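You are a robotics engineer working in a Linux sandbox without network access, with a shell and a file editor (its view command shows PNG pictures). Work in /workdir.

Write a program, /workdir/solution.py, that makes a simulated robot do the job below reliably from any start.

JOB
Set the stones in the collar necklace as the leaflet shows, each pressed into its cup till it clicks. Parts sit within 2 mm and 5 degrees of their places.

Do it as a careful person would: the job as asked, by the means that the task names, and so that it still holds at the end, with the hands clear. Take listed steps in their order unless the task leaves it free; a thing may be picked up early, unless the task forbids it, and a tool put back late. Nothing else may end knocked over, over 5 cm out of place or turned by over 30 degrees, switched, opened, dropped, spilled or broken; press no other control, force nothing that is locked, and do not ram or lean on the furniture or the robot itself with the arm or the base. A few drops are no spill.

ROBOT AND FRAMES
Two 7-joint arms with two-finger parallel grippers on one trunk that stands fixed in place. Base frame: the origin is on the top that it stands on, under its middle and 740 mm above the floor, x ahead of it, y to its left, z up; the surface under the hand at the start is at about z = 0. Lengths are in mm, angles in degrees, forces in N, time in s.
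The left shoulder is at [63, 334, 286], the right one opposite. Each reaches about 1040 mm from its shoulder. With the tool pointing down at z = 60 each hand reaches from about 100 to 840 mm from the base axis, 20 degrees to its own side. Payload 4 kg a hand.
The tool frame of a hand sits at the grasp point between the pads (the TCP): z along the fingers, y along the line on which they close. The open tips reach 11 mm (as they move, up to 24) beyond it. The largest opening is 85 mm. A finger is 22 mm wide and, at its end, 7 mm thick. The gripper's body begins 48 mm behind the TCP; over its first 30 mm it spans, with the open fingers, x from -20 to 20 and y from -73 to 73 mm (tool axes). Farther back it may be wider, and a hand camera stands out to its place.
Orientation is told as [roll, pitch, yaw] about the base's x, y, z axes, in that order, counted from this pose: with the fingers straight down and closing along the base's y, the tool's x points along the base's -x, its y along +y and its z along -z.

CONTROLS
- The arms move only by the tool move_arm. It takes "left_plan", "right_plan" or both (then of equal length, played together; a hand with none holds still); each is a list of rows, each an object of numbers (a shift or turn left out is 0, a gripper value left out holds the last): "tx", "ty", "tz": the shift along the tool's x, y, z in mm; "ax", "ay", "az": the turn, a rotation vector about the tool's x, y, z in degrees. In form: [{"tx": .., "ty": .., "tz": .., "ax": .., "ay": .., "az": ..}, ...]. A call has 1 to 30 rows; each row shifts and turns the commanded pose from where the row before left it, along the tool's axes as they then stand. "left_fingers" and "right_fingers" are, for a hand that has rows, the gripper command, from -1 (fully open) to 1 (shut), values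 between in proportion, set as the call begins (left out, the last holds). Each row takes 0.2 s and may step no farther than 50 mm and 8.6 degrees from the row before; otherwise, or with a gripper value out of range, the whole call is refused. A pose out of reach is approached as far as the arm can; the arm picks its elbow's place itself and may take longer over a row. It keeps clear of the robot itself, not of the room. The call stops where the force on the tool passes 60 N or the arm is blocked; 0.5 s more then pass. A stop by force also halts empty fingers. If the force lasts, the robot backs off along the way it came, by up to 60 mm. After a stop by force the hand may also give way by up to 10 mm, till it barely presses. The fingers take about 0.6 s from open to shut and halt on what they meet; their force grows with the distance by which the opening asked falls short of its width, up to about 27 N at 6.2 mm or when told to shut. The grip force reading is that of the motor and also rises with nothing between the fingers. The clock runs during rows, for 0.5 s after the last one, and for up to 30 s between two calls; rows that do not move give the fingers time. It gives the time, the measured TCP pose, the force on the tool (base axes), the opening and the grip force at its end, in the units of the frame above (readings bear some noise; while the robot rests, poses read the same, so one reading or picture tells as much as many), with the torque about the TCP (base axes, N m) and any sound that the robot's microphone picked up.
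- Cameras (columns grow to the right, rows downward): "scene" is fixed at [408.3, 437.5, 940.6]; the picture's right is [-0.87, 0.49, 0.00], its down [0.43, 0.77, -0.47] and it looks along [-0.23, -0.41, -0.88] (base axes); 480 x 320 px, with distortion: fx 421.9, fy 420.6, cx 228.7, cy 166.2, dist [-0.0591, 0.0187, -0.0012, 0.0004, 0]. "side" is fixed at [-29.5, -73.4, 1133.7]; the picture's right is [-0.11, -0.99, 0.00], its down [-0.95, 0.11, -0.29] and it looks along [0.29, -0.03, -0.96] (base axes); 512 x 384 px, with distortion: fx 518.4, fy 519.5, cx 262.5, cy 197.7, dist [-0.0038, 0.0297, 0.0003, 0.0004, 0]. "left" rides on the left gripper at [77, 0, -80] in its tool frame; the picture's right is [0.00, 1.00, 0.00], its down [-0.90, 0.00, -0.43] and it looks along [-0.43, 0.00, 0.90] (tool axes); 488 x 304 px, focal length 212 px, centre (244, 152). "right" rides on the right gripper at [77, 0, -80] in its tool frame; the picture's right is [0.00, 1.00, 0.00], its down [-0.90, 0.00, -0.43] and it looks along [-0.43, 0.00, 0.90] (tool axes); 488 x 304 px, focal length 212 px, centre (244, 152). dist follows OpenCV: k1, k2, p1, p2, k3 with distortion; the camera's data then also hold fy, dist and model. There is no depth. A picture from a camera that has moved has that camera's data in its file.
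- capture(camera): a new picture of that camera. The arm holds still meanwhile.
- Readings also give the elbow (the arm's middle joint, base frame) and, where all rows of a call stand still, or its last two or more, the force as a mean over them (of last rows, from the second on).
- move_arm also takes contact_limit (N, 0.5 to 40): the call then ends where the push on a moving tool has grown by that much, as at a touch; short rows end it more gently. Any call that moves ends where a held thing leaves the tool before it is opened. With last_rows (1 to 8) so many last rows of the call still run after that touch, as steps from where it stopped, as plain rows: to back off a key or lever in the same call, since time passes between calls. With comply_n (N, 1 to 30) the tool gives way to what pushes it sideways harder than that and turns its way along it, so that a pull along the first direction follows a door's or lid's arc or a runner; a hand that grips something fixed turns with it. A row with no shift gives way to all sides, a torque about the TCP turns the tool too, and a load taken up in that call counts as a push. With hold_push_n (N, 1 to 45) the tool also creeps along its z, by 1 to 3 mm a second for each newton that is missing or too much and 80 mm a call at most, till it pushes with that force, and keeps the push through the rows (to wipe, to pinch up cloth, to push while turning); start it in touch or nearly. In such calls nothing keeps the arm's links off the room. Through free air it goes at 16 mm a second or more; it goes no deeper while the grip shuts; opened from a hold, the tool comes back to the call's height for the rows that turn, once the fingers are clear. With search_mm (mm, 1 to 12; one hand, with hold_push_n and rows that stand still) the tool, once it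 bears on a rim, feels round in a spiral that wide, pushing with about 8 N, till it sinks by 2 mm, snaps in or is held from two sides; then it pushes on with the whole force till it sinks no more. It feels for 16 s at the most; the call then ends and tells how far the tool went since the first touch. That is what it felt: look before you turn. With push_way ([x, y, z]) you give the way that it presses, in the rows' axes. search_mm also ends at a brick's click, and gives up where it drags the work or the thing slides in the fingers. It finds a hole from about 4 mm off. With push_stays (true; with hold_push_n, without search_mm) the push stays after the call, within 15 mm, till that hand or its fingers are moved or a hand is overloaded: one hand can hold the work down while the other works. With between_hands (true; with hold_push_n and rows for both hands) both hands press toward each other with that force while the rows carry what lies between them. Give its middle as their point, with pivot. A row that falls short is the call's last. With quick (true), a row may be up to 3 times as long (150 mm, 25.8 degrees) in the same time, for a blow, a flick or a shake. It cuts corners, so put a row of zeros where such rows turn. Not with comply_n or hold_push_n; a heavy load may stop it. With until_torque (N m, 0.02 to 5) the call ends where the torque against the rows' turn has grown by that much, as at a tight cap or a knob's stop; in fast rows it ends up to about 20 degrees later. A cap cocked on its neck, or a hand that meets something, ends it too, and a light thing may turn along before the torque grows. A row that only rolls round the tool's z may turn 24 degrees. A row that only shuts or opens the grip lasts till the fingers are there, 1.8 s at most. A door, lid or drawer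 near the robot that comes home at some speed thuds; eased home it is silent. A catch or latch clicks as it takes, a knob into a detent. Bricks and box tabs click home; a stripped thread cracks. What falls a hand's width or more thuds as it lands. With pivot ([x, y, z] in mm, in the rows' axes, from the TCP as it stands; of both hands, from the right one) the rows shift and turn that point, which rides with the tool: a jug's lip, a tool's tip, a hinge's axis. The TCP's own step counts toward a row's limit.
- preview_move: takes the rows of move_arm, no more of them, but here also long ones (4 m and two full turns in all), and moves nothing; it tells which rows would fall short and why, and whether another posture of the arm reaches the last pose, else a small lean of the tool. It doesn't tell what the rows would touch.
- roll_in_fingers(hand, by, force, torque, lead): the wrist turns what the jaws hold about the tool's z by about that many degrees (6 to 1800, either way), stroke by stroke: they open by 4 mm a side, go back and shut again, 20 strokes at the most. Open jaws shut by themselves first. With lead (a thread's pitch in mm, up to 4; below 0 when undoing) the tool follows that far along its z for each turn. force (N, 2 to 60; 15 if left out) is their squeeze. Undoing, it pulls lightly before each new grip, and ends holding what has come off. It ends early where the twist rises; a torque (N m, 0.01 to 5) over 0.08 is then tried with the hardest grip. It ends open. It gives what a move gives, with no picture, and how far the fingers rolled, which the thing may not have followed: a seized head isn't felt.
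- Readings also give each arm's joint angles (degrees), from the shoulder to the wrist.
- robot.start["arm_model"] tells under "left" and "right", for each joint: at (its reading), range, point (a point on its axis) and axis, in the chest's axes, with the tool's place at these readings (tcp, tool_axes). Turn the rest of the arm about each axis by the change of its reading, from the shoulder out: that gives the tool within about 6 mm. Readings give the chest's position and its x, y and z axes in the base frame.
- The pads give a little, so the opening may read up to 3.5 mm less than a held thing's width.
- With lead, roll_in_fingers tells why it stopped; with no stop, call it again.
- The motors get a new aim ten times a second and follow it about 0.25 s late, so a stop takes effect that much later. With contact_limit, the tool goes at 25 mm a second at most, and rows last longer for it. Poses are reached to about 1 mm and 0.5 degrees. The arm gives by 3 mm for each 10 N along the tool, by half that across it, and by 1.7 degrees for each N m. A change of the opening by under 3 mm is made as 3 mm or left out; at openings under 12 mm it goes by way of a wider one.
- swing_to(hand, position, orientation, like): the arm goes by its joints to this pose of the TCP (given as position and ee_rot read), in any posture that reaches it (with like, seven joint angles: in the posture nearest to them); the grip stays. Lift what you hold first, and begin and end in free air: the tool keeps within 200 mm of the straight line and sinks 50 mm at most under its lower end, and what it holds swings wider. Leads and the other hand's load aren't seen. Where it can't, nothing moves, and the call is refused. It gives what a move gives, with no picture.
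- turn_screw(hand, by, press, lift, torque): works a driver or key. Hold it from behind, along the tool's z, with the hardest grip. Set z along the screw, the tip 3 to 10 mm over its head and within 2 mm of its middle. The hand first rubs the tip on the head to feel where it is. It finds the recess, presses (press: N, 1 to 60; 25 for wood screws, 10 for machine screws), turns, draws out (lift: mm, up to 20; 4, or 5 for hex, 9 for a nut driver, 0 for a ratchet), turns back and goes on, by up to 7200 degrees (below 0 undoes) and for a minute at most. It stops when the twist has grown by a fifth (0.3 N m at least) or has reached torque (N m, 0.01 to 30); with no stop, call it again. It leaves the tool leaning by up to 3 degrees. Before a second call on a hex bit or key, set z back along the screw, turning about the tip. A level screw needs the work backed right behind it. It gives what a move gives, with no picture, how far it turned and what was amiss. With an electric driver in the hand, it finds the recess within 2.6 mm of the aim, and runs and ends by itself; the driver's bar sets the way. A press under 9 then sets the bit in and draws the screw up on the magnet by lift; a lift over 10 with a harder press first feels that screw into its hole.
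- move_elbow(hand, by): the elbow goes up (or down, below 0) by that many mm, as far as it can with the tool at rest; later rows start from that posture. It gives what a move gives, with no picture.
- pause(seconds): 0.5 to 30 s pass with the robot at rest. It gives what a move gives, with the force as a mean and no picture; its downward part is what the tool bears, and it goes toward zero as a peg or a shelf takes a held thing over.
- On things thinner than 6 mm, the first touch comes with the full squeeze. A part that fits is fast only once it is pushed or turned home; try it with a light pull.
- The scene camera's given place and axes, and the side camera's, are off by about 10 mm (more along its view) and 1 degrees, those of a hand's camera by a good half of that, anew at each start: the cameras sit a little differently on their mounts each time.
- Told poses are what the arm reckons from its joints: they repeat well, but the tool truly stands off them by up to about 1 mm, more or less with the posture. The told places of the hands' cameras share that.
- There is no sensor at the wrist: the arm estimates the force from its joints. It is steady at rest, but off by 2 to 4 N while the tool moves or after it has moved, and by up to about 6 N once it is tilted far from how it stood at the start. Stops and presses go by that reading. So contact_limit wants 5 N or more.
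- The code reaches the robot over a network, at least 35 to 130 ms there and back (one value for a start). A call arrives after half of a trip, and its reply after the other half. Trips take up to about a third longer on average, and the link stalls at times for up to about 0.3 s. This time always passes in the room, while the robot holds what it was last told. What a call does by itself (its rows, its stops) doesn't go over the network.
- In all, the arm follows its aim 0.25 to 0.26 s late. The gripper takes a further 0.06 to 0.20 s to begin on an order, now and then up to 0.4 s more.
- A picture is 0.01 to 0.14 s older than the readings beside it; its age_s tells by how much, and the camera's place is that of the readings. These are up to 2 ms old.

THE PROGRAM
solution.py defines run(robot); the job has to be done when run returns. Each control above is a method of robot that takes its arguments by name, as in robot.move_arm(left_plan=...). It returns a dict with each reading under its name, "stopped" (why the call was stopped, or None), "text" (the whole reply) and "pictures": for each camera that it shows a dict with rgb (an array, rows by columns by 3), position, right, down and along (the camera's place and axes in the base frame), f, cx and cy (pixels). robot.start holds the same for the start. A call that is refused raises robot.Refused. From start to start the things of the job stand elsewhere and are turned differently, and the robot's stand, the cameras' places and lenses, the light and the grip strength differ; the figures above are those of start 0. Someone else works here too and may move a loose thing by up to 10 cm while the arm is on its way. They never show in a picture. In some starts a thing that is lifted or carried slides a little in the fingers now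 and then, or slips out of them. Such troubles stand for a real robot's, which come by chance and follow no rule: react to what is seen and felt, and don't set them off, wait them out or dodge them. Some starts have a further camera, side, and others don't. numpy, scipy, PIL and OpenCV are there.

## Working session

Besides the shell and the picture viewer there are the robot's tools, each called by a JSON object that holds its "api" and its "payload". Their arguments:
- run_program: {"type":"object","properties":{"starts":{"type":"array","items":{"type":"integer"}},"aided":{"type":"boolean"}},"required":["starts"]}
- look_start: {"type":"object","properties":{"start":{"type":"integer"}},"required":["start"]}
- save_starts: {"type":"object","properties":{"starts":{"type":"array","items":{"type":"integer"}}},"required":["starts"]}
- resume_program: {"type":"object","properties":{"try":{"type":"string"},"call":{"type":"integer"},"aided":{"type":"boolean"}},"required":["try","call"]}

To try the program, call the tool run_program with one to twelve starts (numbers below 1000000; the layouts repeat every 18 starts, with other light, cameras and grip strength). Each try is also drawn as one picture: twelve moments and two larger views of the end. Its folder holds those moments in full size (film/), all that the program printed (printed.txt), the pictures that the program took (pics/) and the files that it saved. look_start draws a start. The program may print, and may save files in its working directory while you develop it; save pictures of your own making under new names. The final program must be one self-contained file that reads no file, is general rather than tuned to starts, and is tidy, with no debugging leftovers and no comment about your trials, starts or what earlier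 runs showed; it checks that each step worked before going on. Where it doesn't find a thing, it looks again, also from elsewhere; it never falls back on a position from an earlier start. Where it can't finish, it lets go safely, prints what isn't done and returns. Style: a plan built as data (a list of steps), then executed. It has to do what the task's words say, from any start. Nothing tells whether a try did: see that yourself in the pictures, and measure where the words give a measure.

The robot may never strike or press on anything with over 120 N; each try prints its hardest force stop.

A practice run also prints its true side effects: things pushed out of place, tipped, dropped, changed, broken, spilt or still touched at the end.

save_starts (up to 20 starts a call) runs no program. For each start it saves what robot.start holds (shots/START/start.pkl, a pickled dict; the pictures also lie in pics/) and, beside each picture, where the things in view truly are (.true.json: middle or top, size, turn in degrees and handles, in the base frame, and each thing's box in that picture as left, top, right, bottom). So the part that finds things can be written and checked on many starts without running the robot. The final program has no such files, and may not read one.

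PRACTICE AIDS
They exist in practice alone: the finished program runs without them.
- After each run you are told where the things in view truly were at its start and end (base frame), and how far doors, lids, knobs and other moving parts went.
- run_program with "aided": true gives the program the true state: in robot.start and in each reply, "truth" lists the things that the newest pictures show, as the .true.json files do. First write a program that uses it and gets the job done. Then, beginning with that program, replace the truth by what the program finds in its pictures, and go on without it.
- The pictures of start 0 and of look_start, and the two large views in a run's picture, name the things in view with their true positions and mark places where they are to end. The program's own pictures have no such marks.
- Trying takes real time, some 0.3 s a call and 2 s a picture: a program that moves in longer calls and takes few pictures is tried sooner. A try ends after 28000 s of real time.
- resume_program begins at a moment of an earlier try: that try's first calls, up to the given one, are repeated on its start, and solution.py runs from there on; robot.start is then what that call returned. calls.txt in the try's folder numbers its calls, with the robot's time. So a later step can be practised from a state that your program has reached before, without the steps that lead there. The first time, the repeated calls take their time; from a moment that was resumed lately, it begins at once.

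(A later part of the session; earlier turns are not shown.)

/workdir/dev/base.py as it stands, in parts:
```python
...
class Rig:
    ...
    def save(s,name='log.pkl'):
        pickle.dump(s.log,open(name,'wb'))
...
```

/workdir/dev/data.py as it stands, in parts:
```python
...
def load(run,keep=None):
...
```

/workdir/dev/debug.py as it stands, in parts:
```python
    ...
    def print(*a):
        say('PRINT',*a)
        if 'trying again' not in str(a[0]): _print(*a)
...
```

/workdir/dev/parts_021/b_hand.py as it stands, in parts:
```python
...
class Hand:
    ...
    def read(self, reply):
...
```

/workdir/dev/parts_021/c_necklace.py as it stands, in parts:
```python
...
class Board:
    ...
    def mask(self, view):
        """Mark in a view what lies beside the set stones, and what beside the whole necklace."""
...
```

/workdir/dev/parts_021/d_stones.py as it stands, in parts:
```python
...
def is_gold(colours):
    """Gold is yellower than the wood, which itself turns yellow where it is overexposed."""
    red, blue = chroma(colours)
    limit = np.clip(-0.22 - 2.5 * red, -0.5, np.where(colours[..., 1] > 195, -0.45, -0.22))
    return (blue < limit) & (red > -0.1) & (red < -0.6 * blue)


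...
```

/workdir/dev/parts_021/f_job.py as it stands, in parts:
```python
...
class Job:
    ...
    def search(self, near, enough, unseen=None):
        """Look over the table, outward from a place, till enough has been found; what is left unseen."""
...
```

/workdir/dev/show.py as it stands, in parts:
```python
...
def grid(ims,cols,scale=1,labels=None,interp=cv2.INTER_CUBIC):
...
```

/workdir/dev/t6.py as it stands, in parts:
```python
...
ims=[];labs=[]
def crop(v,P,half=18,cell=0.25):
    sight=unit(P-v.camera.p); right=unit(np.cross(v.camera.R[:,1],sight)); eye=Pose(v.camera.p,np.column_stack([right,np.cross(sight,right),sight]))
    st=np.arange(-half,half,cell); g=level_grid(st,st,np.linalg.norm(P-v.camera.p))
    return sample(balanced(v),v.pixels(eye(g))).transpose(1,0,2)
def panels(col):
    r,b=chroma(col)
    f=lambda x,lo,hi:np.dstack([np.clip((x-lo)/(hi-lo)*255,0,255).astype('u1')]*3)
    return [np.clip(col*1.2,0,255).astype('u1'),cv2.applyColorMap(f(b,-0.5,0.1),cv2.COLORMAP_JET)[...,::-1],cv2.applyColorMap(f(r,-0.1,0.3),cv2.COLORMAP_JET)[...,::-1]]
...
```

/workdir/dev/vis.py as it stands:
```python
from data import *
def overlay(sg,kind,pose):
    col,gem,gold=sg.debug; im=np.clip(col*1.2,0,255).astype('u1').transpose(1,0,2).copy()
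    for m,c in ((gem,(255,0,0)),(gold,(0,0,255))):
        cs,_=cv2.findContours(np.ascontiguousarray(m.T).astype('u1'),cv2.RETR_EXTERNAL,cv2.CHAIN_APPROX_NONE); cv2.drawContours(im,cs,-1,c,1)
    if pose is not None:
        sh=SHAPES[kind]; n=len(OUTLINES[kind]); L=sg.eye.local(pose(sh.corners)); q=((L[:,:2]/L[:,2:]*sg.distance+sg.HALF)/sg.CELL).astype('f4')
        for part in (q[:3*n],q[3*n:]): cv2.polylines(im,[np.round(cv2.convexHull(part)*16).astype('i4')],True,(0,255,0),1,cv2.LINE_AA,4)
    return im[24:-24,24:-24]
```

```bash
cd /workdir/dev; sed -n 150,205p ../runs/021_start37/dbg.txt | cut -c1-220; sed -n 195,206p ../runs/021_start42/dbg.txt | cut -c1-200; cat t6.py | head -40
```

```text
#338 CUP oval [58.4 -87.6 27.0]
#341   fit pearl 1 None T:oval [226.0, 254.0, 6.0] y57.0 t180
#344   fit pearl 2 None T:oval [226.0, 254.0, 6.0] y57.0 t180
#344   fit pearl 1 None T:oval [226.0, 254.0, 6.0] y57.0 t180
#347   fit pearl 2 None T:oval [226.0, 254.0, 6.0] y57.0 t180
#347   fit pearl 1 None T:oval [226.0, 254.0, 6.0] y57.0 t180
#350   fit pearl 2 None T:oval [226.0, 254.0, 6.0] y57.0 t180
#350   fit pearl 1 None T:oval [226.0, 254.0, 6.0] y57.0 t180
#353   fit pearl 1 (oval [225.6 254.9 6.80] 180.00 150.55 0.09) T:oval [226.0, 254.0, 6.0] y57.0 t180
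#356   fit pearl 2 (oval [226.0 255.4 6.80] 180.00 -31.78 0.09) T:oval [226.0, 254.0, 6.0] y57.0 t180
#356   plan turn ((l 7.50 -20 238) (r 7.50 -20 143) (l 8.50 -30 237) (l 8.60 -35 237) (l 9.80 -35 109) (l 9.90 -30 108)) 8
#356 switch to left
#364   fit oval 3 (oval [225.0 253.5 6.80] 180.00 -31.25 0.15) T:oval [226.0, 254.0, 6.0] y57.0 t180
#364   plan turn ((l 6.60 -20 239) (l 7.20 -30 238) (l 7.50 -35 238) (r 8.70 -20 144) (l 9.30 -25 239) (l 9.60 -35 110)) 8
#368   took [2.52 0.07 0.37] gap 0.00 20.48 held [-5.32 -0.00 20.8] pitch -30.00 60.00 (27.10 47.50 44.60 135.20 -52.90 55.90 27.50)
#368 PRINT Step 4, oval: the fingers didn't close on the stone's band; trying again.
#375   fit pearl 1 None T:oval [137.0, 236.0, 7.0] y47.0 t120
#378   fit pearl 2 None T:oval [137.0, 236.0, 7.0] y47.0 t120
#378   fit pearl 1 None T:oval [137.0, 236.0, 7.0] y47.0 t120
#381   fit pearl 2 None T:oval [137.0, 236.0, 7.0] y47.0 t120
#381   fit pearl 1 None T:oval [137.0, 236.0, 7.0] y47.0 t120
#384   fit pearl 2 None T:oval [137.0, 236.0, 7.0] y47.0 t120
#384   fit pearl 1 None T:oval [137.0, 236.0, 7.0] y47.0 t120
#384 switch to right
#391   fit None 1 (oval [138.8 238.2 6.80] 180.00 122.08 0.21) T:oval [137.0, 236.0, 7.0] y47.0 t120
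#395   fit None 2 (oval [137.9 237.8 6.80] 180.00 120.91 0.27) T:oval [137.0, 236.0, 7.0] y47.0 t120
#395   plan turn ((r 6.00 -25 108) (r 6.20 -20 330) (r 6.70 -25 330) (r 6.70 -20 108) (r 6.90 -30 50) (r 7.00 -25 50)) 18
#399   fit oval 3 (oval [139.2 237.7 7.55] 138.83 -58.19 0.27) T:oval [137.0, 236.0, 7.0] y47.0 t120
#399   plan turn ((r 3.50 44 121) (r 3.70 49 121) (r 3.70 0 302) (r 4.00 -5 302) (r 4.00 -10 301) (r 4.70 14 122)) 6
#399    no way [576.9 81.0 62.5 108.5 0.00 -25.0 -0.00] [566.5 83.2 60.9 120.8 0.00 43.8 0.00]
#399    no way [576.9 81.0 62.5 108.5 0.00 -25.0 -0.00] [565.6 83.3 60.1 120.6 0.00 48.8 0.00]
#400    preview (row 22, 23 (row 22: the arm would meet the robot's body; short by 59.0 mm and 0.0 degrees; another posture of the arm reaches the last pose))
#401    preview (row 22, 23 (row 22: the arm would meet the robot's body; short by 59.0 mm and 0.0 degrees; another posture of the arm reaches the last pose))
#402    preview (row 21, 22, 23 (row 21: the arm would meet the robot's body; short by 4.0 mm and 0.0 degrees; another posture of the arm reaches the last pose))
#403    preview (row 5, 6, 7 (row 5: the arm would meet the robot's body; short by 2.0 mm and 5.0 degrees; another posture of the arm reaches the last pose))
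#403   plan shift ((r 0.90 0 122) (r 1.00 -20 123) (r 1.10 -10 122) (r 1.60 0 302) (r 1.90 10 122) (r 2.00 -30 123)) 10
#406   fit oval 3 (oval [137.9 237.8 7.55] 138.83 -57.45 0.22) T:oval [137.0, 236.0, 7.0] y47.0 t120
#406   plan turn ((r 3.40 44 121) (r 3.60 49 121) (r 3.90 0 302) (r 4.10 -5 302) (r 4.30 39 121) (r 4.40 -10 302)) 6
#406    no way [573.6 82.0 62.8 122.0 -0.00 -0.00 -0.00] [566.3 83.3 60.9 121.4 -0.00 43.8 0.00]
#406    no way [573.6 82.0 62.8 122.0 -0.00 -0.00 -0.00] [565.3 83.5 60.1 121.3 -0.00 48.8 -0.00]
#407    preview (row 22, 23 (row 22: the arm would meet the robot's body; short by 29.0 mm and 0.0 degrees; another posture of the arm reaches the last pose))
#408    preview (row 21, 22, 23 (row 21: the arm would meet the robot's body; short by 4.0 mm and 0.0 degrees; another posture of the arm reaches the last pose))
#408    no way [573.6 82.0 62.8 122.0 -0.00 -0.00 -0.00] [566.0 83.4 61.6 121.4 0.00 38.8 0.00]
#409    preview (row 21, 22, 23 (row 21: the arm would meet the robot's body; short by 4.0 mm and 0.0 degrees; another posture of the arm reaches the last pose))
#409   plan shift ((r 0.50 0 123) (r 0.50 -10 123) (r 1.50 -20 123) (r 1.60 10 123) (r 1.70 0 303) (r 2.00 10 303)) 10
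#413   took [-0.98 -0.08 -0.53] gap 22.00 21.64 held [0.40 0.00 16.4] pitch -0.00 -0.00 (80.60 52.80 -1.80 77.70 1.60 49.60 -57.50)
#416   put [0.25 0.90 -0.93] [0.40 1.50 0.60] (68.20 48.60 3.40 85.30 -3.80 46.30 -62.80)
#421   fit oval 1 (oval [273.7 168.3 16.8] 180.00 99.26 0.18) T:oval [272.0, 167.0, 17.0] y22.0 t120
#424   fit oval 2 (oval [272.1 168.1 17.5] 138.83 -82.27 0.38) T:oval [272.0, 167.0, 17.0] y22.0 t120
#424   plan turn ((r 1.70 -25 292) (r 1.70 -20 292) (r 1.80 -15 292) (r 1.90 29 112) (r 1.90 -30 292) (r 1.90 -10 292)) 11
#427   fit oval 3 (oval [272.6 168.6 17.4] 114.55 -82.33 0.30) T:oval [272.0, 167.0, 17.0] y22.0 t120
#427   plan turn ((r 5.80 -15 295) (r 5.90 -20 295) (r 6.30 -25 295)) 3
#431   took [-0.58 0.18 -0.12] gap 21.70 21.64 held [-8.64 0.00 22.5] pitch -20.00 66.55 (62.70 50.30 -26.50 94.30 56.50 49.80 61.80)
#435   put [-0.07 0.00 0.23] [-2.70 2.50 3.90] (100.40 81.20 44.40 68.00 18.30 65.80 -120.90)
#440   fit oval 1 (oval [418.3 114.8 15.2] 0.00 48.65 0.07) T:oval [419.0, 114.0, 16.0] y-41.0 t0
#440   plan set ((r 4.10 0 167) (l 4.70 0 90) (l 4.70 0 250) (r 5.00 -10 188) (r 5.20 10 167) (l 5.20 0 69)) 20
#428   seat (0 0 0) [0.39 -0.06 -0.30] [-1.00 -1.00 6.70]
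#433   top [-0.42 0.06 -0.10] [-1.30 1.20 6.80] 0.00
#434    press [0.30 2.50 -10.0] [-0.39 0.04 -0.40] [-0.60 3.10 16.7] ()
#435    press [0.09 5.82 -15.6] [-0.49 0.74 -1.60] [-1.70 -0.60 23.3] (snap)
#436 CUP hexagon [131.0 0.00 27.0]
#436 switch to right
#443   fit hexagon 1 (hexagon [192.7 225.4 9.09] 90.00 88.54 0.99) T:hexa [196.0, 226.0, 11.0] y86.0 t49
#446   fit hexagon 2 (hexagon [197.4 226.0 10.6] 45.20 -117.69 0.27) T:hexa [196.0, 226.0, 11.0] y86.0 t49
#446   plan turn () 0
#446   plan shift () 0
#446   plan rescue () 0
#446 PRINT Step 6, hexagon: there is no way to take the hexagon stone; trying again.
from vis import *
ims=[];labs=[]
def crop(v,P,half=18,cell=0.25):
    sight=unit(P-v.camera.p); right=unit(np.cross(v.camera.R[:,1],sight)); eye=Pose(v.camera.p,np.column_stack([right,np.cross(sight,right),sight]))
    st=np.arange(-half,half,cell); g=level_grid(st,st,np.linalg.norm(P-v.camera.p))
    return sample(balanced(v),v.pixels(eye(g))).transpose(1,0,2)
def panels(col):
    r,b=chroma(col)
    f=lambda x,lo,hi:np.dstack([np.clip((x-lo)/(hi-lo)*255,0,255).astype('u1')]*3)
    return [np.clip(col*1.2,0,255).astype('u1'),cv2.applyColorMap(f(b,-0.5,0.1),cv2.COLORMAP_JET)[...,::-1],cv2.applyColorMap(f(r,-0.1,0.3),cv2.COLORMAP_JET)[...,::-1]]
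def show(r,tags,P=None):
    for v in load(r,lambda e:e['tag'] in tags):
        T=[t for t in v.truth if t['name'].startswith('pearl') and t['tilt']==90]
        if P is None:
            T=min(T,key=lambda t:np.linalg.norm(np.array(t['centre'])-v.tool([0,0,60]))); Q=np.array(T['centre'],float)
        else: Q=np.array(P,float)
        ims.extend(panels(crop(v,Q))); labs.extend([v.tag,'blue','red'])
if __name__=='__main__':
    show('019_start8',(152,170,206,221,229))
    show('019_start15',(151,154,180,183,201))
    show('019_start8',(247,250,253,256,259),(373,-48,31))
    save('a.png',grid(ims,9,1.2,labs))
```

```bash
cd /workdir/dev; cat > t14.py <<'E'
from t6 import *
ims.clear(); labs.clear()
def show2(r,tags,P):
    for v in load(r,lambda e:e['tag'] in tags):
        b=v.board; b.mask(v); col=crop(v,np.array(P,float),24)
        ims.extend(panels(col)+[np.dstack([is_gold(col).astype('u1')*255]*3)]); labs.extend([f'{v.tag} {v.side}','blue','red','gold'])
        print(v.tag,v.side,v.hand.white,col[90:100,90:100].mean((0,1)),col[10:20,90:100].mean((0,1)))
show2('021_start37',(341,344,347,350,353,356,364),(226,254,6))
show2('021_start37',(375,378,381,384,391),(137,236,7))
save('a.png',grid(ims,8,0.8,labs))
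E
python t14.py; grep -h "took" ../runs/02[01]_*/dbg.txt | sed 's/.*took \[//; s/\].*//' | awk '{d=sqrt($1*$1+$2*$2); h[int(d*4)]++} END{for(i=0;i<20;i++) if(h[i]) print i/4,h[i]}'
```

```text
341 right [0.97 1.   1.03] [170.06 135.55  50.84] [0. 0. 0.]
344 right [0.97 1.   1.03] [84.66 66.18 21.  ] [177.66 145.26  96.62]
347 right [0.97 1.   1.03] [140.13 109.42  39.34] [161.46 140.77 105.62]
350 right [0.97 1.   1.03] [224.5  186.86  77.91] [168.89 139.19  95.18]
353 right [0.97 1.   1.03] [91.9  71.14 23.77] [191.32 157.47 105.88]
356 right [0.97 1.   1.03] [131.64 105.83  40.34] [156.64 134.69  98.21]
364 left [1.   1.   1.03] [133.93  92.26  23.12] [139.85 117.36  82.4 ]
375 left [1.   1.   1.03] [199.56 138.67  38.33] [0. 0. 0.]
378 left [1.   1.   1.03] [186.14 128.99  34.98] [0. 0. 0.]
381 left [1.   1.   1.03] [198.18 137.49  38.21] [0. 0. 0.]
384 left [1.   1.   1.03] [194.12 134.76  37.15] [0. 0. 0.]
391 right [0.97 1.   1.03] [165.18 135.31  72.07] [235.32 198.55 144.96]
0 27
0.25 80
0.5 82
0.75 63
1 49
1.25 31
1.5 19
1.75 14
2 4
2.25 1
2.5 6
2.75 3
3.25 1
3.75 1
4.25 1
```

View /workdir/dev/a.png

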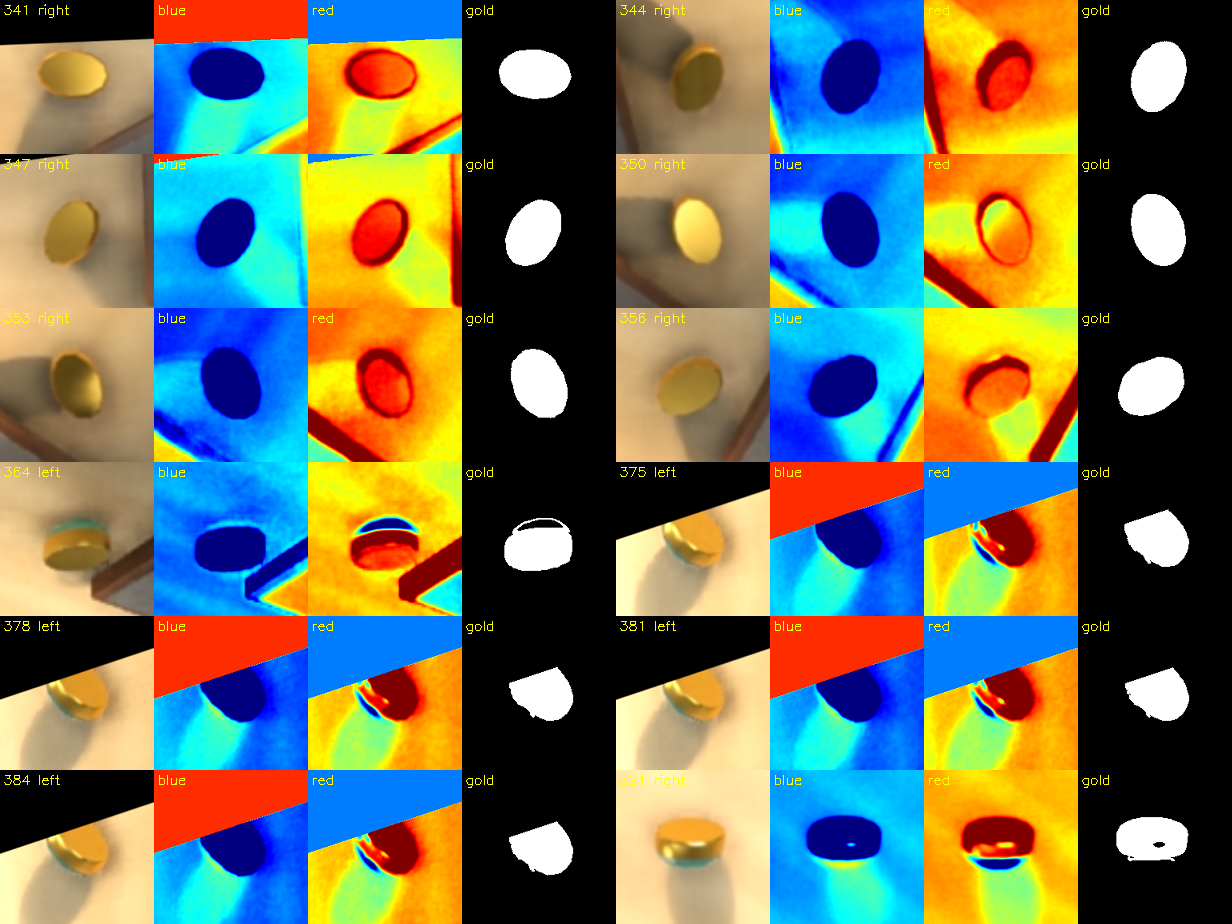

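```bash
cd /workdir/dev; cat > t15.py <<'E'
import glob,re,pickle,numpy as np
np.set_printoptions(suppress=True,linewidth=200,precision=2)
for f in sorted(glob.glob('../runs/02[01]_*/dbg.txt')):
    L=open(f).read().splitlines(); E=None
    for i,l in enumerate(L):
        if ' took ' in l:
            e=np.array(re.search(r'took \[(.*?)\]',l).group(1).split(),float)
            if np.hypot(*e[:2])>1.9:
                E=E or pickle.load(open(f.replace('dbg.txt','log.pkl'),'rb'))['err']
                n=int(l.split()[0][1:]); print(f.split('/')[2],l[:170])
                for r in E:
                    if n-5<=r[0]<=n+3: print('      ',r)
E
python t15.py
```

```text
020_start25 #283   took [3.95 -0.23 0.56] gap 14.80 14.76 held [0.00 -0.00 26.7] pitch 0.00 0.00 (73.00 54.40 8.40 71.70 -8.30 54.40 -107.70)
       (278, 'right', array([ 4.48, -0.46,  0.36]), array([ 0.29, -0.13, -0.46]), 22, 6)
       (281, 'right', array([ 3.45, -1.03,  0.16]), array([-0.07, -0.07, -0.51]), 2, 6)
       (282, 'right', array([ 3.95, -0.23,  0.36]), array([-0.  , -0.  , -0.51]), 6, 6)
       (283, 'right', array([ 3.95, -0.23,  0.56]), array([ 0.07, -0.07, -0.51]), 1, 6)
       (285, 'right', array([-0.52, -0.36, -0.44]), array([ 0.12, -0.08, -0.67]), 14, 6)
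020_start25 #403   took [1.94 0.17 -0.03] gap 15.10 14.99 held [0.00 0.00 26.7] pitch 0.00 0.00 (53.00 53.10 -29.80 84.10 30.90 50.90 35.20)
       (398, 'right', array([1.73, 0.31, 1.27]), array([ 0.2 , -0.1 , -0.37]), 9, 6)
       (401, 'right', array([1.14, 0.17, 0.27]), array([ 0.14, -0.02, -0.54]), 2, 6)
       (402, 'right', array([2.04, 0.17, 0.17]), array([ 0.2 , -0.1 , -0.54]), 6, 6)
       (403, 'right', array([ 1.94,  0.17, -0.03]), array([ 0.2 , -0.1 , -0.54]), 1, 6)
       (405, 'right', array([-0.34, -0.18, -0.23]), array([ 0.14, -0.14, -0.37]), 11, 6)
020_start28 #334   took [2.62 -0.44 -0.34] gap 14.80 14.76 held [0.00 0.00 26.7] pitch 0.00 0.00 (50.10 47.40 -42.90 113.80 51.30 40.30 -6.60)
       (329, 'right', array([ 2.32, -0.4 , -1.44]), array([-0.26, -0.14, -0.4 ]), 30, 6)
       (332, 'right', array([ 2.12, -0.84, -1.04]), array([-0.35, -0.2 , -0.35]), 2, 6)
       (333, 'right', array([ 2.32, -1.34, -0.44]), array([-0.35, -0.2 , -0.35]), 6, 6)
       (334, 'right', array([ 2.62, -0.44, -0.34]), array([-0.35, -0.2 , -0.35]), 1, 6)
       (336, 'right', array([ 1.27, -0.86,  0.56]), array([-0.28, -0.15, -0.4 ]), 18, 6)
020_start33 #422   took [2.95 -0.44 0.93] gap 14.70 14.76 held [-8.13 -0.00 27.2] pitch 10.00 10.00 (76.70 67.60 -4.40 41.70 11.10 62.70 -38.60)
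       (417, 'left', array([ 3.81, -0.68,  0.83]), array([-0.14, -0.28,  0.43]), 27, 6)
       (420, 'left', array([3.55, 0.26, 0.23]), array([-0.07, -0.21,  0.34]), 2, 6)
       (421, 'left', array([ 2.95, -0.44,  0.93]), array([-0.14, -0.28,  0.34]), 6, 6)
       (422, 'left', array([ 2.95, -0.44,  0.93]), array([-0.14, -0.28,  0.34]), 1, 6)
       (424, 'left', array([ 0.56,  0.15, -0.07]), array([-0.11, -0.08,  0.46]), 11, 6)
020_start33 #445   took [2.16 0.01 0.16] gap 14.70 14.76 held [5.00 -0.00 26.7] pitch 0.00 0.00 (77.80 74.00 -12.00 27.30 11.60 79.10 -40.10)
       (440, 'left', array([ 1.42, -0.46,  1.26]), array([-0.28, -0.01,  0.16]), 11, 6)
       (443, 'left', array([ 2.06,  0.21, -0.04]), array([-0.21,  0.07,  0.61]), 2, 6)
       (444, 'left', array([ 2.26,  0.11, -0.24]), array([-0.21,  0.07,  0.61]), 6, 6)
       (445, 'left', array([2.16, 0.01, 0.16]), array([-0.21,  0.07,  0.61]), 1, 6)
       (447, 'left', array([0.66, 0.5 , 0.36]), array([-0.1 , -0.02,  0.4 ]), 11, 6)
020_start33 #546   took [2.52 0.13 0.29] gap 18.90 19.32 held [3.86 -1.04 26.5] pitch 0.00 0.00 (64.80 60.10 -20.70 62.30 20.80 60.80 -72.60)
       (541, 'left', array([ 3.14,  0.78, -0.41]), array([ 0.05, -0.22,  0.42]), 25, 6)
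       (544, 'left', array([3.52, 1.03, 0.19]), array([-0.05, -0.19,  0.17]), 2, 6)
       (545, 'left', array([2.52, 0.03, 0.39]), array([-0.05, -0.19,  0.17]), 6, 6)
       (546, 'left', array([2.52, 0.13, 0.29]), array([-0.05, -0.19,  0.17]), 1, 6)
       (548, 'left', array([ 0.8 , -1.24, -0.51]), array([-0.24, -0.14,  0.41]), 8, 6)
020_start35 #312   took [2.78 -0.12 -0.07] gap 14.80 14.76 held [-8.13 -0.00 27.2] pitch 10.00 10.00 (84.70 67.80 21.30 43.00 -16.10 62.70 -27.00)
       (307, 'left', array([1.93, 0.25, 0.83]), array([-0.07,  0.07,  0.36]), 28, 6)
       (310, 'left', array([ 2.58, -0.22,  1.53]), array([-0.28, -0.  ,  0.18]), 2, 6)
       (311, 'left', array([ 2.78, -0.22,  0.13]), array([-0.21,  0.07,  0.18]), 6, 6)
       (312, 'left', array([ 2.78, -0.12, -0.07]), array([-0.21,  0.07,  0.18]), 1, 6)
       (314, 'left', array([1.47, 0.39, 0.03]), array([-0.13,  0.18,  0.46]), 20, 6)
021_start28 #200   took [-2.65 -0.30 0.63] gap 17.20 17.39 held [8.75 -0.00 27.6] pitch -20.00 -20.00 (84.50 68.10 33.70 51.50 -53.30 75.70 -65.40)
       (198, 'left', array([-2.45, -0.5 ,  0.63]), array([ 0.06,  0.12, -0.24]), 2, 6)
       (199, 'left', array([-2.65, -0.3 , -0.67]), array([ 0.06,  0.12, -0.24]), 6, 6)
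       (200, 'left', array([-2.65, -0.3 ,  0.63]), array([-0.03,  0.1 , -0.21]), 1, 6)
       (202, 'left', array([-1.18, -1.21, -0.27]), array([ 0.07,  0.27, -0.36]), 19, 6)
021_start33 #480   took [2.29 -1.49 0.35] gap 17.90 18.19 held [0.00 0.00 26.6] pitch 0.00 0.00 (61.60 55.70 -15.20 71.00 15.00 55.30 -63.50)
       (475, 'right', array([ 1.12, -1.29, -0.05]), array([-0.18,  0.26, -0.15]), 22, 6)
       (478, 'right', array([ 2.19, -1.19, -0.15]), array([-0.08,  0.29, -0.35]), 2, 6)
       (479, 'right', array([ 2.29, -1.59, -0.05]), array([-0.08,  0.29, -0.35]), 6, 6)
       (480, 'right', array([ 2.29, -1.49,  0.35]), array([-0.08,  0.29, -0.35]), 1, 6)
       (482, 'right', array([ 0.02, -0.39,  0.95]), array([-0.2 ,  0.4 , -0.27]), 12, 6)
021_start35 #185   took [1.92 0.19 2.18] gap 17.00 17.39 held [4.13 0.00 27.9] pitch -10.00 -10.00 (90.70 62.30 32.30 62.30 -39.00 70.80 -39.20)
       (180, 'left', array([2.53, 0.35, 3.48]), array([-0.34, -0.1 ,  0.19]), 18, 6)
       (183, 'left', array([ 2.52, -0.21,  2.28]), array([-0.34, -0.11,  0.22]), 2, 6)
       (184, 'left', array([1.92, 0.19, 2.28]), array([-0.31, -0.01,  0.22]), 6, 6)
       (185, 'left', array([1.92, 0.19, 2.18]), array([-0.34, -0.11,  0.22]), 1, 6)
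       (187, 'left', array([2.21, 1.04, 2.28]), array([-0.32, -0.02, -0.01]), 16, 6)
021_start35 #318   took [1.85 0.72 1.03] gap 14.80 14.76 held [-8.13 -0.00 27.2] pitch 10.00 10.00 (86.00 67.90 25.10 43.40 -19.90 63.10 -25.00)
       (313, 'left', array([1.77, 0.51, 0.23]), array([-0.07, -0.07,  0.46]), 28, 6)
       (316, 'left', array([1.35, 0.82, 0.03]), array([-0.07, -0.07,  0.31]), 2, 6)
       (317, 'left', array([1.85, 0.72, 0.93]), array([-0.07, -0.07,  0.41]), 6, 6)
       (318, 'left', array([1.85, 0.72, 1.03]), array([-0.07, -0.07,  0.41]), 1, 6)
       (320, 'left', array([-0.08,  2.29, -0.77]), array([-0.1 , -0.02,  0.25]), 20, 6)
021_start36 #401   took [-2.44 0.80 1.97] gap 14.80 14.99 held [0.00 0.00 26.7] pitch 0.00 0.00 (43.10 58.00 -49.00 88.30 49.30 57.10 58.90)
       (396, 'right', array([-3.75, -0.25,  2.47]), array([-0.05, -0.19,  0.38]), 36, 6)
       (399, 'right', array([-2.64,  0.5 ,  1.77]), array([0.08, 0.29, 0.37]), 2, 6)
       (400, 'right', array([-2.44,  0.8 ,  1.97]), array([0.08, 0.29, 0.47]), 6, 6)
       (401, 'right', array([-2.44,  0.8 ,  1.97]), array([0.08, 0.29, 0.47]), 1, 6)
       (403, 'right', array([-0.09,  0.2 ,  1.17]), array([ 0.14, -0.  ,  0.59]), 10, 6)
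021_start37 #299   took [-1.92 0.06 -0.97] gap 14.90 14.76 held [-8.13 -0.00 27.2] pitch 10.00 10.00 (91.30 70.80 43.20 43.60 -38.50 67.00 -18.10)
       (294, 'left', array([-3.34,  0.76, -1.37]), array([ 0.14, -0.  , -0.53]), 28, 6)
       (297, 'left', array([-3.22,  0.26, -1.77]), array([ 0.21,  0.07, -0.56]), 2, 6)
       (298, 'left', array([-1.92,  0.06, -1.17]), array([ 0.21,  0.07, -0.56]), 6, 6)
       (299, 'left', array([-1.92,  0.06, -0.97]), array([ 0.21,  0.07, -0.56]), 1, 6)
       (301, 'left', array([ 0.07, -0.72,  0.83]), array([ 0.47,  0.19, -0.3 ]), 20, 6)
021_start37 #368   took [2.52 0.07 0.37] gap 0.00 20.48 held [-5.32 -0.00 20.8] pitch -30.00 60.00 (27.10 47.50 44.60 135.20 -52.90 55.90 27.50)
       (363, 'left', array([2.85, 0.38, 0.67]), array([ 0.33, -0.01, -0.61]), 20, 6)
       (366, 'left', array([3.12, 0.67, 0.97]), array([ 0.38, -0.22, -0.69]), 2, 6)
       (367, 'left', array([2.82, 0.37, 0.77]), array([ 0.38, -0.22, -0.69]), 6, 6)
       (368, 'left', array([2.52, 0.07, 0.37]), array([ 0.38, -0.22, -0.69]), 1, 6)
       (369, 'left', array([ 2.02, -0.03,  0.43]), array([ 0.43, -0.43, -0.64]), 4, 6)
       (371, 'left', array([ 0.82, -0.6 ,  0.2 ]), array([ 0.39, -0.41, -0.73]), 11, 6)
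021_start37 #520   took [-3.31 -0.47 -0.51] gap 18.90 19.32 held [3.86 1.04 26.5] pitch 0.00 0.00 (91.10 68.90 56.30 59.60 -53.30 74.70 -58.40)
       (515, 'left', array([-3.72,  0.47, -2.01]), array([ 0.15, -0.16, -0.46]), 23, 6)
       (518, 'left', array([-3.31, -0.87, -0.71]), array([ 0.15, -0.17, -0.52]), 2, 6)
       (519, 'left', array([-3.31, -0.47, -0.31]), array([ 0.15, -0.17, -0.52]), 6, 6)
       (520, 'left', array([-3.31, -0.47, -0.51]), array([ 0.15, -0.17, -0.52]), 1, 6)
       (522, 'left', array([-1.95,  0.33, -0.11]), array([ 0.44, -0.09, -0.17]), 7, 6)
021_start38 #320   took [-1.85 -0.44 -0.34] gap 14.80 14.76 held [3.50 0.00 26.7] pitch 0.00 0.00 (65.00 62.60 -7.60 55.30 7.60 62.70 -29.40)
       (315, 'right', array([-1.83, -0.07, -0.04]), array([-0.14,  0.  ,  0.16]), 4, 6)
       (318, 'right', array([-1.35, -0.14, -0.14]), array([-0.14,  0.01,  0.16]), 2, 6)
       (319, 'right', array([-1.85, -0.44, -0.44]), array([-0.14,  0.01,  0.26]), 6, 6)
       (320, 'right', array([-1.85, -0.44, -0.34]), array([-0.14,  0.01,  0.26]), 1, 6)
       (322, 'right', array([-0.24, -1.11, -0.24]), array([ 0.2 , -0.04,  0.15]), 11, 6)
021_start40 #223   took [1.94 0.73 0.48] gap 17.10 17.39 held [5.63 -0.00 27.6] pitch -10.00 -10.00 (100.10 53.20 33.30 86.80 -47.20 52.20 -74.60)
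       (218, 'left', array([ 3.41,  0.9 , -0.32]), array([-0.3 , -0.27,  0.79]), 19, 6)
       (221, 'left', array([2.44, 0.83, 0.38]), array([-0.39, -0.31,  0.87]), 2, 6)
       (222, 'left', array([1.94, 0.73, 0.48]), array([-0.31, -0.27,  0.85]), 6, 6)
       (223, 'left', array([1.94, 0.73, 0.48]), array([-0.31, -0.27,  0.85]), 1, 6)
       (225, 'left', array([1.13, 3.91, 1.18]), array([-0.21, -0.07,  0.65]), 13, 6)
021_start40 #252   took [2.14 0.71 0.83] gap 16.80 17.39 held [-8.75 0.00 27.6] pitch 20.00 20.00 (83.90 66.20 18.00 48.90 -19.30 46.90 4.40)
       (247, 'left', array([3.28, 0.97, 1.33]), array([-0.23, -0.27,  0.97]), 4, 6)
       (250, 'left', array([ 2.74,  0.91, -0.07]), array([-0.14, -0.24,  0.63]), 2, 6)
       (251, 'left', array([2.24, 0.61, 1.13]), array([-0.14, -0.24,  0.63]), 6, 6)
       (252, 'left', array([2.14, 0.71, 0.83]), array([-0.14, -0.24,  0.73]), 1, 6)
       (254, 'left', array([-3.28,  3.1 , -0.07]), array([-0.12, -0.41,  0.62]), 15, 6)
021_start40 #334   took [4.47 -0.39 2.23] gap 14.70 14.76 held [-8.13 0.00 27.2] pitch 10.00 10.00 (85.30 68.20 23.70 42.20 -18.30 63.60 -27.00)
       (329, 'left', array([8.73, 0.2 , 2.43]), array([-0.14,  0.  ,  0.91]), 28, 6)
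       (332, 'left', array([6.27, 0.01, 1.33]), array([-0.21, -0.07,  0.55]), 2, 6)
       (333, 'left', array([ 5.57, -0.69,  2.33]), array([-0.21, -0.07,  0.55]), 6, 6)
       (334, 'left', array([ 4.47, -0.39,  2.23]), array([-0.21, -0.07,  1.05]), 1, 6)
       (336, 'left', array([2.48, 1.96, 1.03]), array([-0.31,  0.04,  0.72]), 20, 6)
021_start40 #450   took [2.02 0.02 1.09] gap 18.90 19.32 held [3.86 -1.04 26.5] pitch 0.00 0.00 (82.10 62.40 31.40 58.70 -30.50 65.80 -40.40)
       (445, 'left', array([ 3.14, -0.57,  1.29]), array([-0.31, -0.03,  0.59]), 24, 6)
       (448, 'left', array([ 3.02, -0.18,  1.19]), array([-0.22, -0.05,  0.47]), 2, 6)
       (449, 'left', array([ 2.82, -0.28,  1.39]), array([-0.22, -0.05,  0.47]), 6, 6)
       (450, 'left', array([2.02, 0.02, 1.09]), array([-0.22, -0.05,  0.47]), 1, 6)
       (452, 'left', array([-0.07, -0.61,  0.09]), array([-0.44, -0.09,  0.71]), 8, 6)
021_start48 #165   took [-1.62 -1.36 2.72] gap 17.10 17.39 held [-7.50 0.00 26.6] pitch 0.00 0.00 (102.20 55.30 35.00 81.20 -35.50 54.60 -70.40)
       (160, 'left', array([-3.27, -1.44,  3.42]), array([-0.12,  0.08, -0.42]), 38, 6)
       (163, 'left', array([-2.02, -1.06,  2.52]), array([-0.2 , -0.04, -0.29]), 2, 6)
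       (164, 'left', array([-1.62, -1.36,  2.62]), array([-0.22,  0.05, -0.39]), 6, 6)
       (165, 'left', array([-1.62, -1.36,  2.72]), array([-0.22,  0.05, -0.39]), 1, 6)
       (167, 'left', array([-0.35, -2.34,  2.32]), array([-0.53,  0.06, -0.05]), 15, 6)
021_start48 #386   took [1.84 0.67 -0.31] gap 18.90 19.32 held [3.86 -1.04 26.5] pitch 0.00 0.00 (77.40 58.20 8.10 63.20 -8.00 59.10 -56.90)
       (381, 'left', array([2.56, 1.15, 0.29]), array([ 0.08, -0.12,  0.53]), 25, 6)
       (384, 'left', array([1.74, 0.57, 0.09]), array([-0.02, -0.1 ,  0.63]), 2, 6)
       (385, 'left', array([ 1.84,  0.67, -0.41]), array([ 0.1 , -0.02,  0.63]), 6, 6)
       (386, 'left', array([ 1.84,  0.67, -0.31]), array([-0.02, -0.1 ,  0.63]), 1, 6)
       (388, 'left', array([ 0.81,  0.24, -0.21]), array([ 0.14, -0.24,  0.59]), 8, 6)
021_start50 #445   took [2.79 0.40 0.35] gap 18.20 18.19 held [-0.00 0.00 26.6] pitch 0.00 0.00 (65.50 47.20 -21.60 97.10 24.20 40.40 -36.50)
       (440, 'right', array([2.97, 0.64, 0.25]), array([ 0.05,  0.31, -0.11]), 20, 6)
       (443, 'right', array([ 3.39, -0.5 ,  0.75]), array([ 0.05,  0.31, -0.19]), 2, 6)
       (444, 'right', array([2.69, 0.6 , 0.45]), array([ 0.05,  0.31, -0.29]), 6, 6)
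       (445, 'right', array([2.79, 0.4 , 0.35]), array([ 0.05,  0.31, -0.29]), 1, 6)
       (447, 'right', array([ 0.67, -0.86,  0.25]), array([-0.3 , -0.2 , -0.38]), 12, 6)
```

```bash
cd /workdir/dev; cat > t16.py <<'E'
import glob,re,pickle,numpy as np
np.set_printoptions(suppress=True,linewidth=200,precision=2)
A=lambda s:np.array(s.split(),float)
R=[]
for f in sorted(glob.glob('../runs/02[01]_*/dbg.txt')):
    L=open(f).read().splitlines()
    for i,l in enumerate(L):
        if ' above ' in l:
            e=A(re.search(r'above \[(.*?)\]',l).group(1)); j=i+1; S=[]
            while ' seat ' in L[j] or 'HEARD' in L[j]:
                if ' seat ' in L[j]: S.append(A(re.search(r'\) \[(.*?)\]',L[j]).group(1)))
                j+=1
            m=re.search(r'true \(\[(.*?)\] (\d+)\) \[(.*?)\]',L[i-1]); d=A(m.group(1))-A(m.group(3)) if m else None
            kind=[x for x in L[:i] if ' CUP ' in x][-1].split()[2]
            R.append((len(S),e,d))
            if len(S)>1: print(f.split('/')[2],l.split()[0],kind,'above',e,'held err',d,m and m.group(2),[s[2] for s in S],'last',S[-1][:2])
E=np.array([r[1] for r in R]); print(E.std(0),np.percentile(np.hypot(E[:,0],E[:,1]),[50,90,99]))
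D=np.array([r[2] for r in R if r[2] is not None]); print(D.mean(0),D.std(0),np.percentile(abs(D),[50,90,99],axis=0))
E
python t16.py | sed 's/np.float64//g'
```

```text
020_start23 #359 oval above [-0.62  0.79  4.9 ] held err [ 1.15  1.03 -0.3 ] 0 [(1.4), (0.0)] last [1.29 0.32]
020_start24 #277 oval above [-1.86  0.24  5.6 ] held err [0.05 0.23 0.  ] 0 [(1.7), (-0.3)] last [0.18 0.2 ]
020_start24 #331 oval above [-2.55  0.81  6.01] held err [ 0.62 -0.85 -0.4 ] 0 [(1.61), (0.01)] last [0.01 0.16]
020_start25 #128 pearl above [0.28 1.37 5.6 ] held err [0.63 0.97 0.4 ] 0 [(1.7), (-0.1)] last [ 1.49 -0.12]
020_start25 #178 round above [ 0.95 -0.14  3.8 ] held err [ 1.1   0.31 -0.4 ] 2 [(1.2), (1.1), (1.1), (1.2), (1.1), (1.1), (1.3), (1.8), (1.7), (1.4)] last [ 1.46 -0.17]
020_start25 #362 oval above [-2.99  0.54  6.6 ] held err [-0.08  1.51 -0.2 ] 0 [(1.4), (0.1)] last [ 0.06 -0.52]
020_start28 #338 oval above [-0.52  0.45  7.01] held err [1.38 1.11 0.2 ] 1 [(1.51), (1.51), (1.31), (1.41), (1.41), (-0.19)] last [ 0.7  -0.08]
020_start28 #556 hexagon above [-0.84  1.77  7.42] held err [0.37 0.1  0.3 ] 1 [(1.52), (-0.08)] last [ 1.15 -0.04]
020_start29 #124 pearl above [-0.48  0.96  5.2 ] held err [0.95 0.95 0.3 ] 1 [(1.8), (-0.0)] last [0.55 0.2 ]
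020_start29 #251 oval above [-0.16  0.77  6.3 ] held err [ 0.78  1.07 -0.1 ] 0 [(1.2), (1.0), (1.3), (1.0), (1.3), (-0.3)] last [ 1.3  -0.71]
020_start29 #278 oval above [-1.39  0.73  6.1 ] held err [-1.46  1.58 -0.3 ] 3 [(1.0), (1.0), (1.2), (1.1), (-0.7)] last [-0.3  -1.31]
020_start29 #437 hexagon above [-0.82  0.96  6.1 ] held err [0.77 0.55 0.3 ] 0 [(1.4), (-0.2)] last [ 0.79 -0.44]
020_start33 #93 pearl above [-0.4   0.45  6.  ] held err [-0.8   0.82 -0.4 ] 1 [(1.3), (-0.5)] last [1.15 0.03]
020_start33 #399 oval above [-1.08 -0.42  5.6 ] held err [1.58 0.28 0.1 ] 1 [(1.1), (-0.4)] last [0.78 0.36]
020_start34 #279 oval above [-0.75 -0.01  5.8 ] held err [ 0.34 -1.22 -0.2 ] 1 [(1.2), (-0.1)] last [ 1.16 -0.46]
021_start28 #279 oval above [-1.31 -0.11  5.4 ] held err [1.93 0.78 0.1 ] 1 [(1.5), (-0.1)] last [ 1.56 -0.53]
021_start28 #386 square above [-1.25  0.33  5.7 ] held err [-1.    0.91  0.3 ] 0 [(1.5), (-0.2)] last [ 0.02 -0.1 ]
021_start28 #463 hexagon above [-0.86 -0.09  6.  ] held err [ 0.56  0.87 -0.3 ] 0 [(1.6), (-0.4)] last [ 0.44 -0.19]
021_start33 #70 pearl above [0.11 0.55 6.2 ] held err [ 0.08  1.22 -0.2 ] 0 [(1.5), (-0.1)] last [ 1.17 -0.23]
021_start33 #93 pearl above [-0.07  0.52  6.5 ] held err [ 0.05  1.78 -0.2 ] 1 [(1.7), (-0.1)] last [ 1.48 -0.9 ]
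021_start33 #297 oval above [-0.54  0.51  6.2 ] held err [ 0.97 -0.45  0.1 ] 0 [(0.7), (0.5)] last [0.75 0.88]
021_start35 #134 pearl above [ 0.8  -1.68  5.8 ] held err [-0.14 -0.6  -0.5 ] 0 [(1.7), (1.5), (1.4), (-0.1)] last [0.05 0.17]
021_start35 #160 pearl above [0.03 0.2  6.  ] held err [ 0.39 -1.09  0.  ] 0 [(1.2), (1.1), (0.0)] last [-0.25  0.2 ]
021_start35 #189 round above [-1.32  1.44  7.4 ] held err [ 0.61 -0.77 -0.7 ] 1 [(1.4), (0.0)] last [1.26 0.68]
021_start36 #239 round above [ 0.76 -0.07  6.3 ] held err [-0.56  0.25  0.9 ] 0 [(1.0), (2.6), (1.1)] last [-0.65 -0.35]
021_start36 #268 oval above [-0.65 -0.36  5.  ] held err [-0.94  1.    2.1 ] 0 [(1.9), (1.9), (1.9), (1.0), (1.0), (1.9), (3.5), (3.5), (3.4), (3.5)] last [0.58 0.84]
021_start36 #353 oval above [-1.03  0.11  5.9 ] held err [0.98 0.09 0.1 ] 0 [(1.5), (-0.2)] last [0.07 0.21]
021_start36 #454 hexagon above [ 0.31 -0.21  5.8 ] held err [ 0.95 -0.49  2.5 ] 0 [(1.9), (1.9), (2.0), (2.0), (1.9), (2.0), (2.1), (3.7), (3.9), (2.0)] last [ 0.81 -0.11]
021_start38 #113 pearl above [-1.06  0.29  6.3 ] held err [1.08 0.41 0.  ] 0 [(1.5), (-0.2)] last [ 0.78 -0.28]
021_start38 #458 hexagon above [-1.33  0.01  5.7 ] held err [ 0.76  0.87 -0.1 ] 1 [(1.3), (-0.4)] last [ 0.97 -0.09]
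021_start40 #88 pearl above [0.12 0.1  6.3 ] held err [-0.66 -1.18  1.5 ] 1 [(1.2), (0.1)] last [-0.26  0.62]
021_start40 #151 pearl above [0.32 0.68 6.2 ] held err [0.11 0.52 1.3 ] 0 [(1.6), (1.6), (2.0), (0.4)] last [ 0.65 -0.03]
021_start40 #227 round above [ 1.71 -3.73  6.21] held err [-0.19 -0.2   0.  ] 0 [(1.61), (1.81), (1.71), (1.71), (1.61), (1.41), (0.21)] last [ 1.14 -0.76]
021_start40 #256 round above [-0.7   3.52  5.41] held err [0.09 0.31 0.5 ] 1 [(1.41), (1.11), (0.91), (1.11), (-0.39)] last [-0.42  0.41]
021_start42 #349 oval above [-0.24  0.59  5.7 ] held err [-0.61 -0.51  1.7 ] 0 [(1.5), (1.3), (1.3), (1.3), (1.3), (3.0), (1.2)] last [0.19 0.46]
021_start44 #116 pearl above [-0.81 -0.71  5.9 ] held err [-1.1  -1.12 -0.1 ] 0 [(1.5), (1.5), (1.4), (-0.1)] last [-0.03  0.63]
021_start44 #141 pearl above [-0.36  0.43  4.8 ] held err [-1.04 -1.2  -0.3 ] 0 [(1.9), (1.7), (0.2)] last [-1.35 -0.14]
021_start44 #201 pearl above [-0.62 -0.19  5.1 ] held err [-0.21 -1.05  0.3 ] 0 [(1.5), (1.6), (0.1)] last [-0.97  0.02]
021_start44 #331 oval above [-0.34  0.17  5.9 ] held err [ 0.65 -0.75  0.3 ] 0 [(1.6), (0.2)] last [1.07 0.22]
021_start48 #169 round above [-1.18  1.61  7.81] held err [ 0.07 -0.59 -0.1 ] 1 [(1.51), (0.01)] last [-0.15  0.82]
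[0.63 0.61 0.59] [0.65 1.34 2.61]
[ 0.06  0.15 -0.02] [0.84 0.81 0.45] [[0.55 0.55 0.3 ]
 [1.36 1.34 0.7 ]
 [2.07 2.01 1.4 ]]
```

```bash
cd /workdir/dev; sed -n 80,104p ../runs/021_start48/dbg.txt | cut -c1-330; grep -h -B3 "STOP.*blocked" ../runs/0{19,20}_*/dbg.txt | cut -c1-330
```

```text
#192   took [-1.32 -0.52 1.22] gap 16.80 17.39 held [-0.00 -0.00 26.6] pitch 0.00 0.00 (89.20 64.60 27.00 51.50 -26.40 68.20 -52.10)
#195   hover cup [-0.46 -0.75 0.00] true ([2.33 0.51 21.8] 0) [1.15 -0.00 21.8]
#196   above [-0.06 0.41 6.51]
#197   seat (0 0 0) [-0.13 0.49 0.11] [-0.70 7.10 9.70]
#202   top [0.81 0.73 0.00] [0.00 2.50 8.60] 0.00
#203    press [0.00 2.10 -10.0] [0.06 -0.69 -0.30] [-0.20 2.40 15.1] ()
#204    press [-0.14 5.27 -17.2] [0.06 -0.69 -1.30] [-1.60 2.10 24.6] (snap)
#205 CUP round [53.1 -54.1 27.0]
#207    STOP stopped in row 9 (left hand): the arm was blocked (arm near the robot's body); the command (0.50 0.30 2.10) (-2.00 -2.70 1.10) (81.00 53.50 7.30 64.60 -11.10 49.10 16.30) (-46.40 -17.20 77.30 110.00 17.30 74.90 -111.70)
#207 PRINT Step 3, round: stopped in row 9 (left hand): the arm was blocked (arm near the robot's body); the commanded pose is now the measured one; trying again.
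#211   fit round 1 (round [182.3 -428.3 15.2] 0.00 -89.97 0.03) T:roun [183.0, -429.0, 16.0] y-31.0 t0
#211   plan set ((l 5.20 20 156) (l 5.90 10 186) (l 6.40 20 126) (r 6.50 -20 174) (l 6.80 -20 306) (r 6.90 -20 204)) 8
#214   fit round 2 (round [182.4 -428.2 15.2] 0.00 -91.34 0.05) T:roun [183.0, -429.0, 16.0] y-31.0 t0
#214   plan set ((l 4.60 20 154) (l 5.80 10 185) (l 6.40 20 124) (r 6.50 -20 172) (l 6.80 -20 334) (r 6.80 -20 202)) 8
#218   took [1.44 1.07 1.23] gap 16.80 17.39 held [-8.75 0.00 27.6] pitch 20.00 20.00 (75.90 66.00 -2.40 47.90 -9.90 48.90 35.00)
#221   hover cup [-0.58 -1.12 0.00] true ([-6.79 -0.56 23.8] 1) [-5.78 0.00 23.6]
#222   above [-0.23 1.77 6.30]
#223   seat (0 0 0) [0.12 0.57 0.50] [0.00 1.10 10.9]
#228   top [0.48 0.41 0.00] [-1.30 1.50 9.20] 0.00
#229    press [-0.46 0.15 -7.66] [-0.43 -0.34 -0.30] [-0.80 0.70 14.1] ()
#230    press [-1.44 0.80 -14.1] [-0.43 -0.14 -1.20] [-2.00 3.80 26.2] (snap)
#231 CUP oval [102.0 20.4 27.0]
#234   fit oval 1 (oval [219.7 30.0 15.2] 0.00 138.97 0.07) T:oval [220.0, 29.0, 16.0] y51.0 t0
#234   plan set ((l 3.10 0 211) (l 3.20 0 191) (l 3.90 -10 191) (l 4.00 -10 212) (r 4.10 0 83) (l 4.20 0 31)) 20
#237   fit oval 2 (oval [218.8 30.1 15.2] 0.00 139.86 0.08) T:oval [220.0, 29.0, 16.0] y51.0 t0
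#195    press [-0.52 1.82 -8.67] [-0.46 0.01 0.10] [-1.10 3.30 15.6] ()
#196    press [-1.60 5.24 -14.5] [-0.76 0.41 -1.20] [-0.70 -1.00 22.3] (snap)
#197 CUP round [53.1 -54.1 27.0]
#199    STOP stopped in row 9 (left hand): the arm was blocked (arm near the robot's body); the command (-0.70 -1.10 -1.30) (-1.20 0.60 1.10) (88.70 54.80 23.70 64.80 -27.60 51.90 26.30) (-63.30 -7.90 70.20 110.10 7.60 72.70 -98.60)
--
#459    no way [641.2 63.1 136.5 191.2 -0.00 15.0 0.00] [174.8 -83.8 137.0 171.9 -0.00 -15.0 -0.00]
#459    no way [641.2 63.1 136.5 191.2 -0.00 15.0 0.00] [105.1 -85.3 170.0 193.5 -0.00 -15.0 -0.00]
#459 switch to left
#465    STOP stopped in row 30 (left hand): the arm was blocked (arm near the robot's body); the comman (1.50 -1.30 1.00) (-0.20 -0.20 -1.60) (61.70 63.60 -28.50 47.30 0.90 60.20 65.60) (-117.60 -1.40 22.00 109.20 0.50 72.20 89.50)
--
#304    press [-1.75 -4.75 -8.55] [-0.52 -1.08 -1.20] [-0.60 0.90 20.3] (snap)
#305 CUP oval [58.4 87.6 27.0]
#305 switch to left
#312    STOP stopped in row 27 (left hand): the arm was blocked (arm near the robot's body); the comman (-1.10 -0.20 1.00) (-1.40 -0.10 -1.80) (65.40 65.00 -40.40 48.10 36.90 76.90 -4.80) (-42.80 -22.80 74.90 110.30 22.40 77.10 -118.50)
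--
#285    press [-2.66 2.57 -8.57] [-0.31 -0.20 -0.10] [0.40 0.90 13.6] ()
#286    press [-4.77 5.60 -16.4] [-0.31 -0.20 -1.10] [1.40 1.30 22.5] (snap)
#287 CUP round [53.1 -54.1 27.0]
#289    STOP stopped in row 9 (left hand): the arm was blocked (arm near the robot's body); the command (-0.20 -0.60 -0.80) (0.60 -0.40 0.70) (80.30 53.80 5.40 64.00 -9.10 49.00 16.00) (-110.70 -1.40 29.20 109.00 0.60 72.30 -90.20)
```

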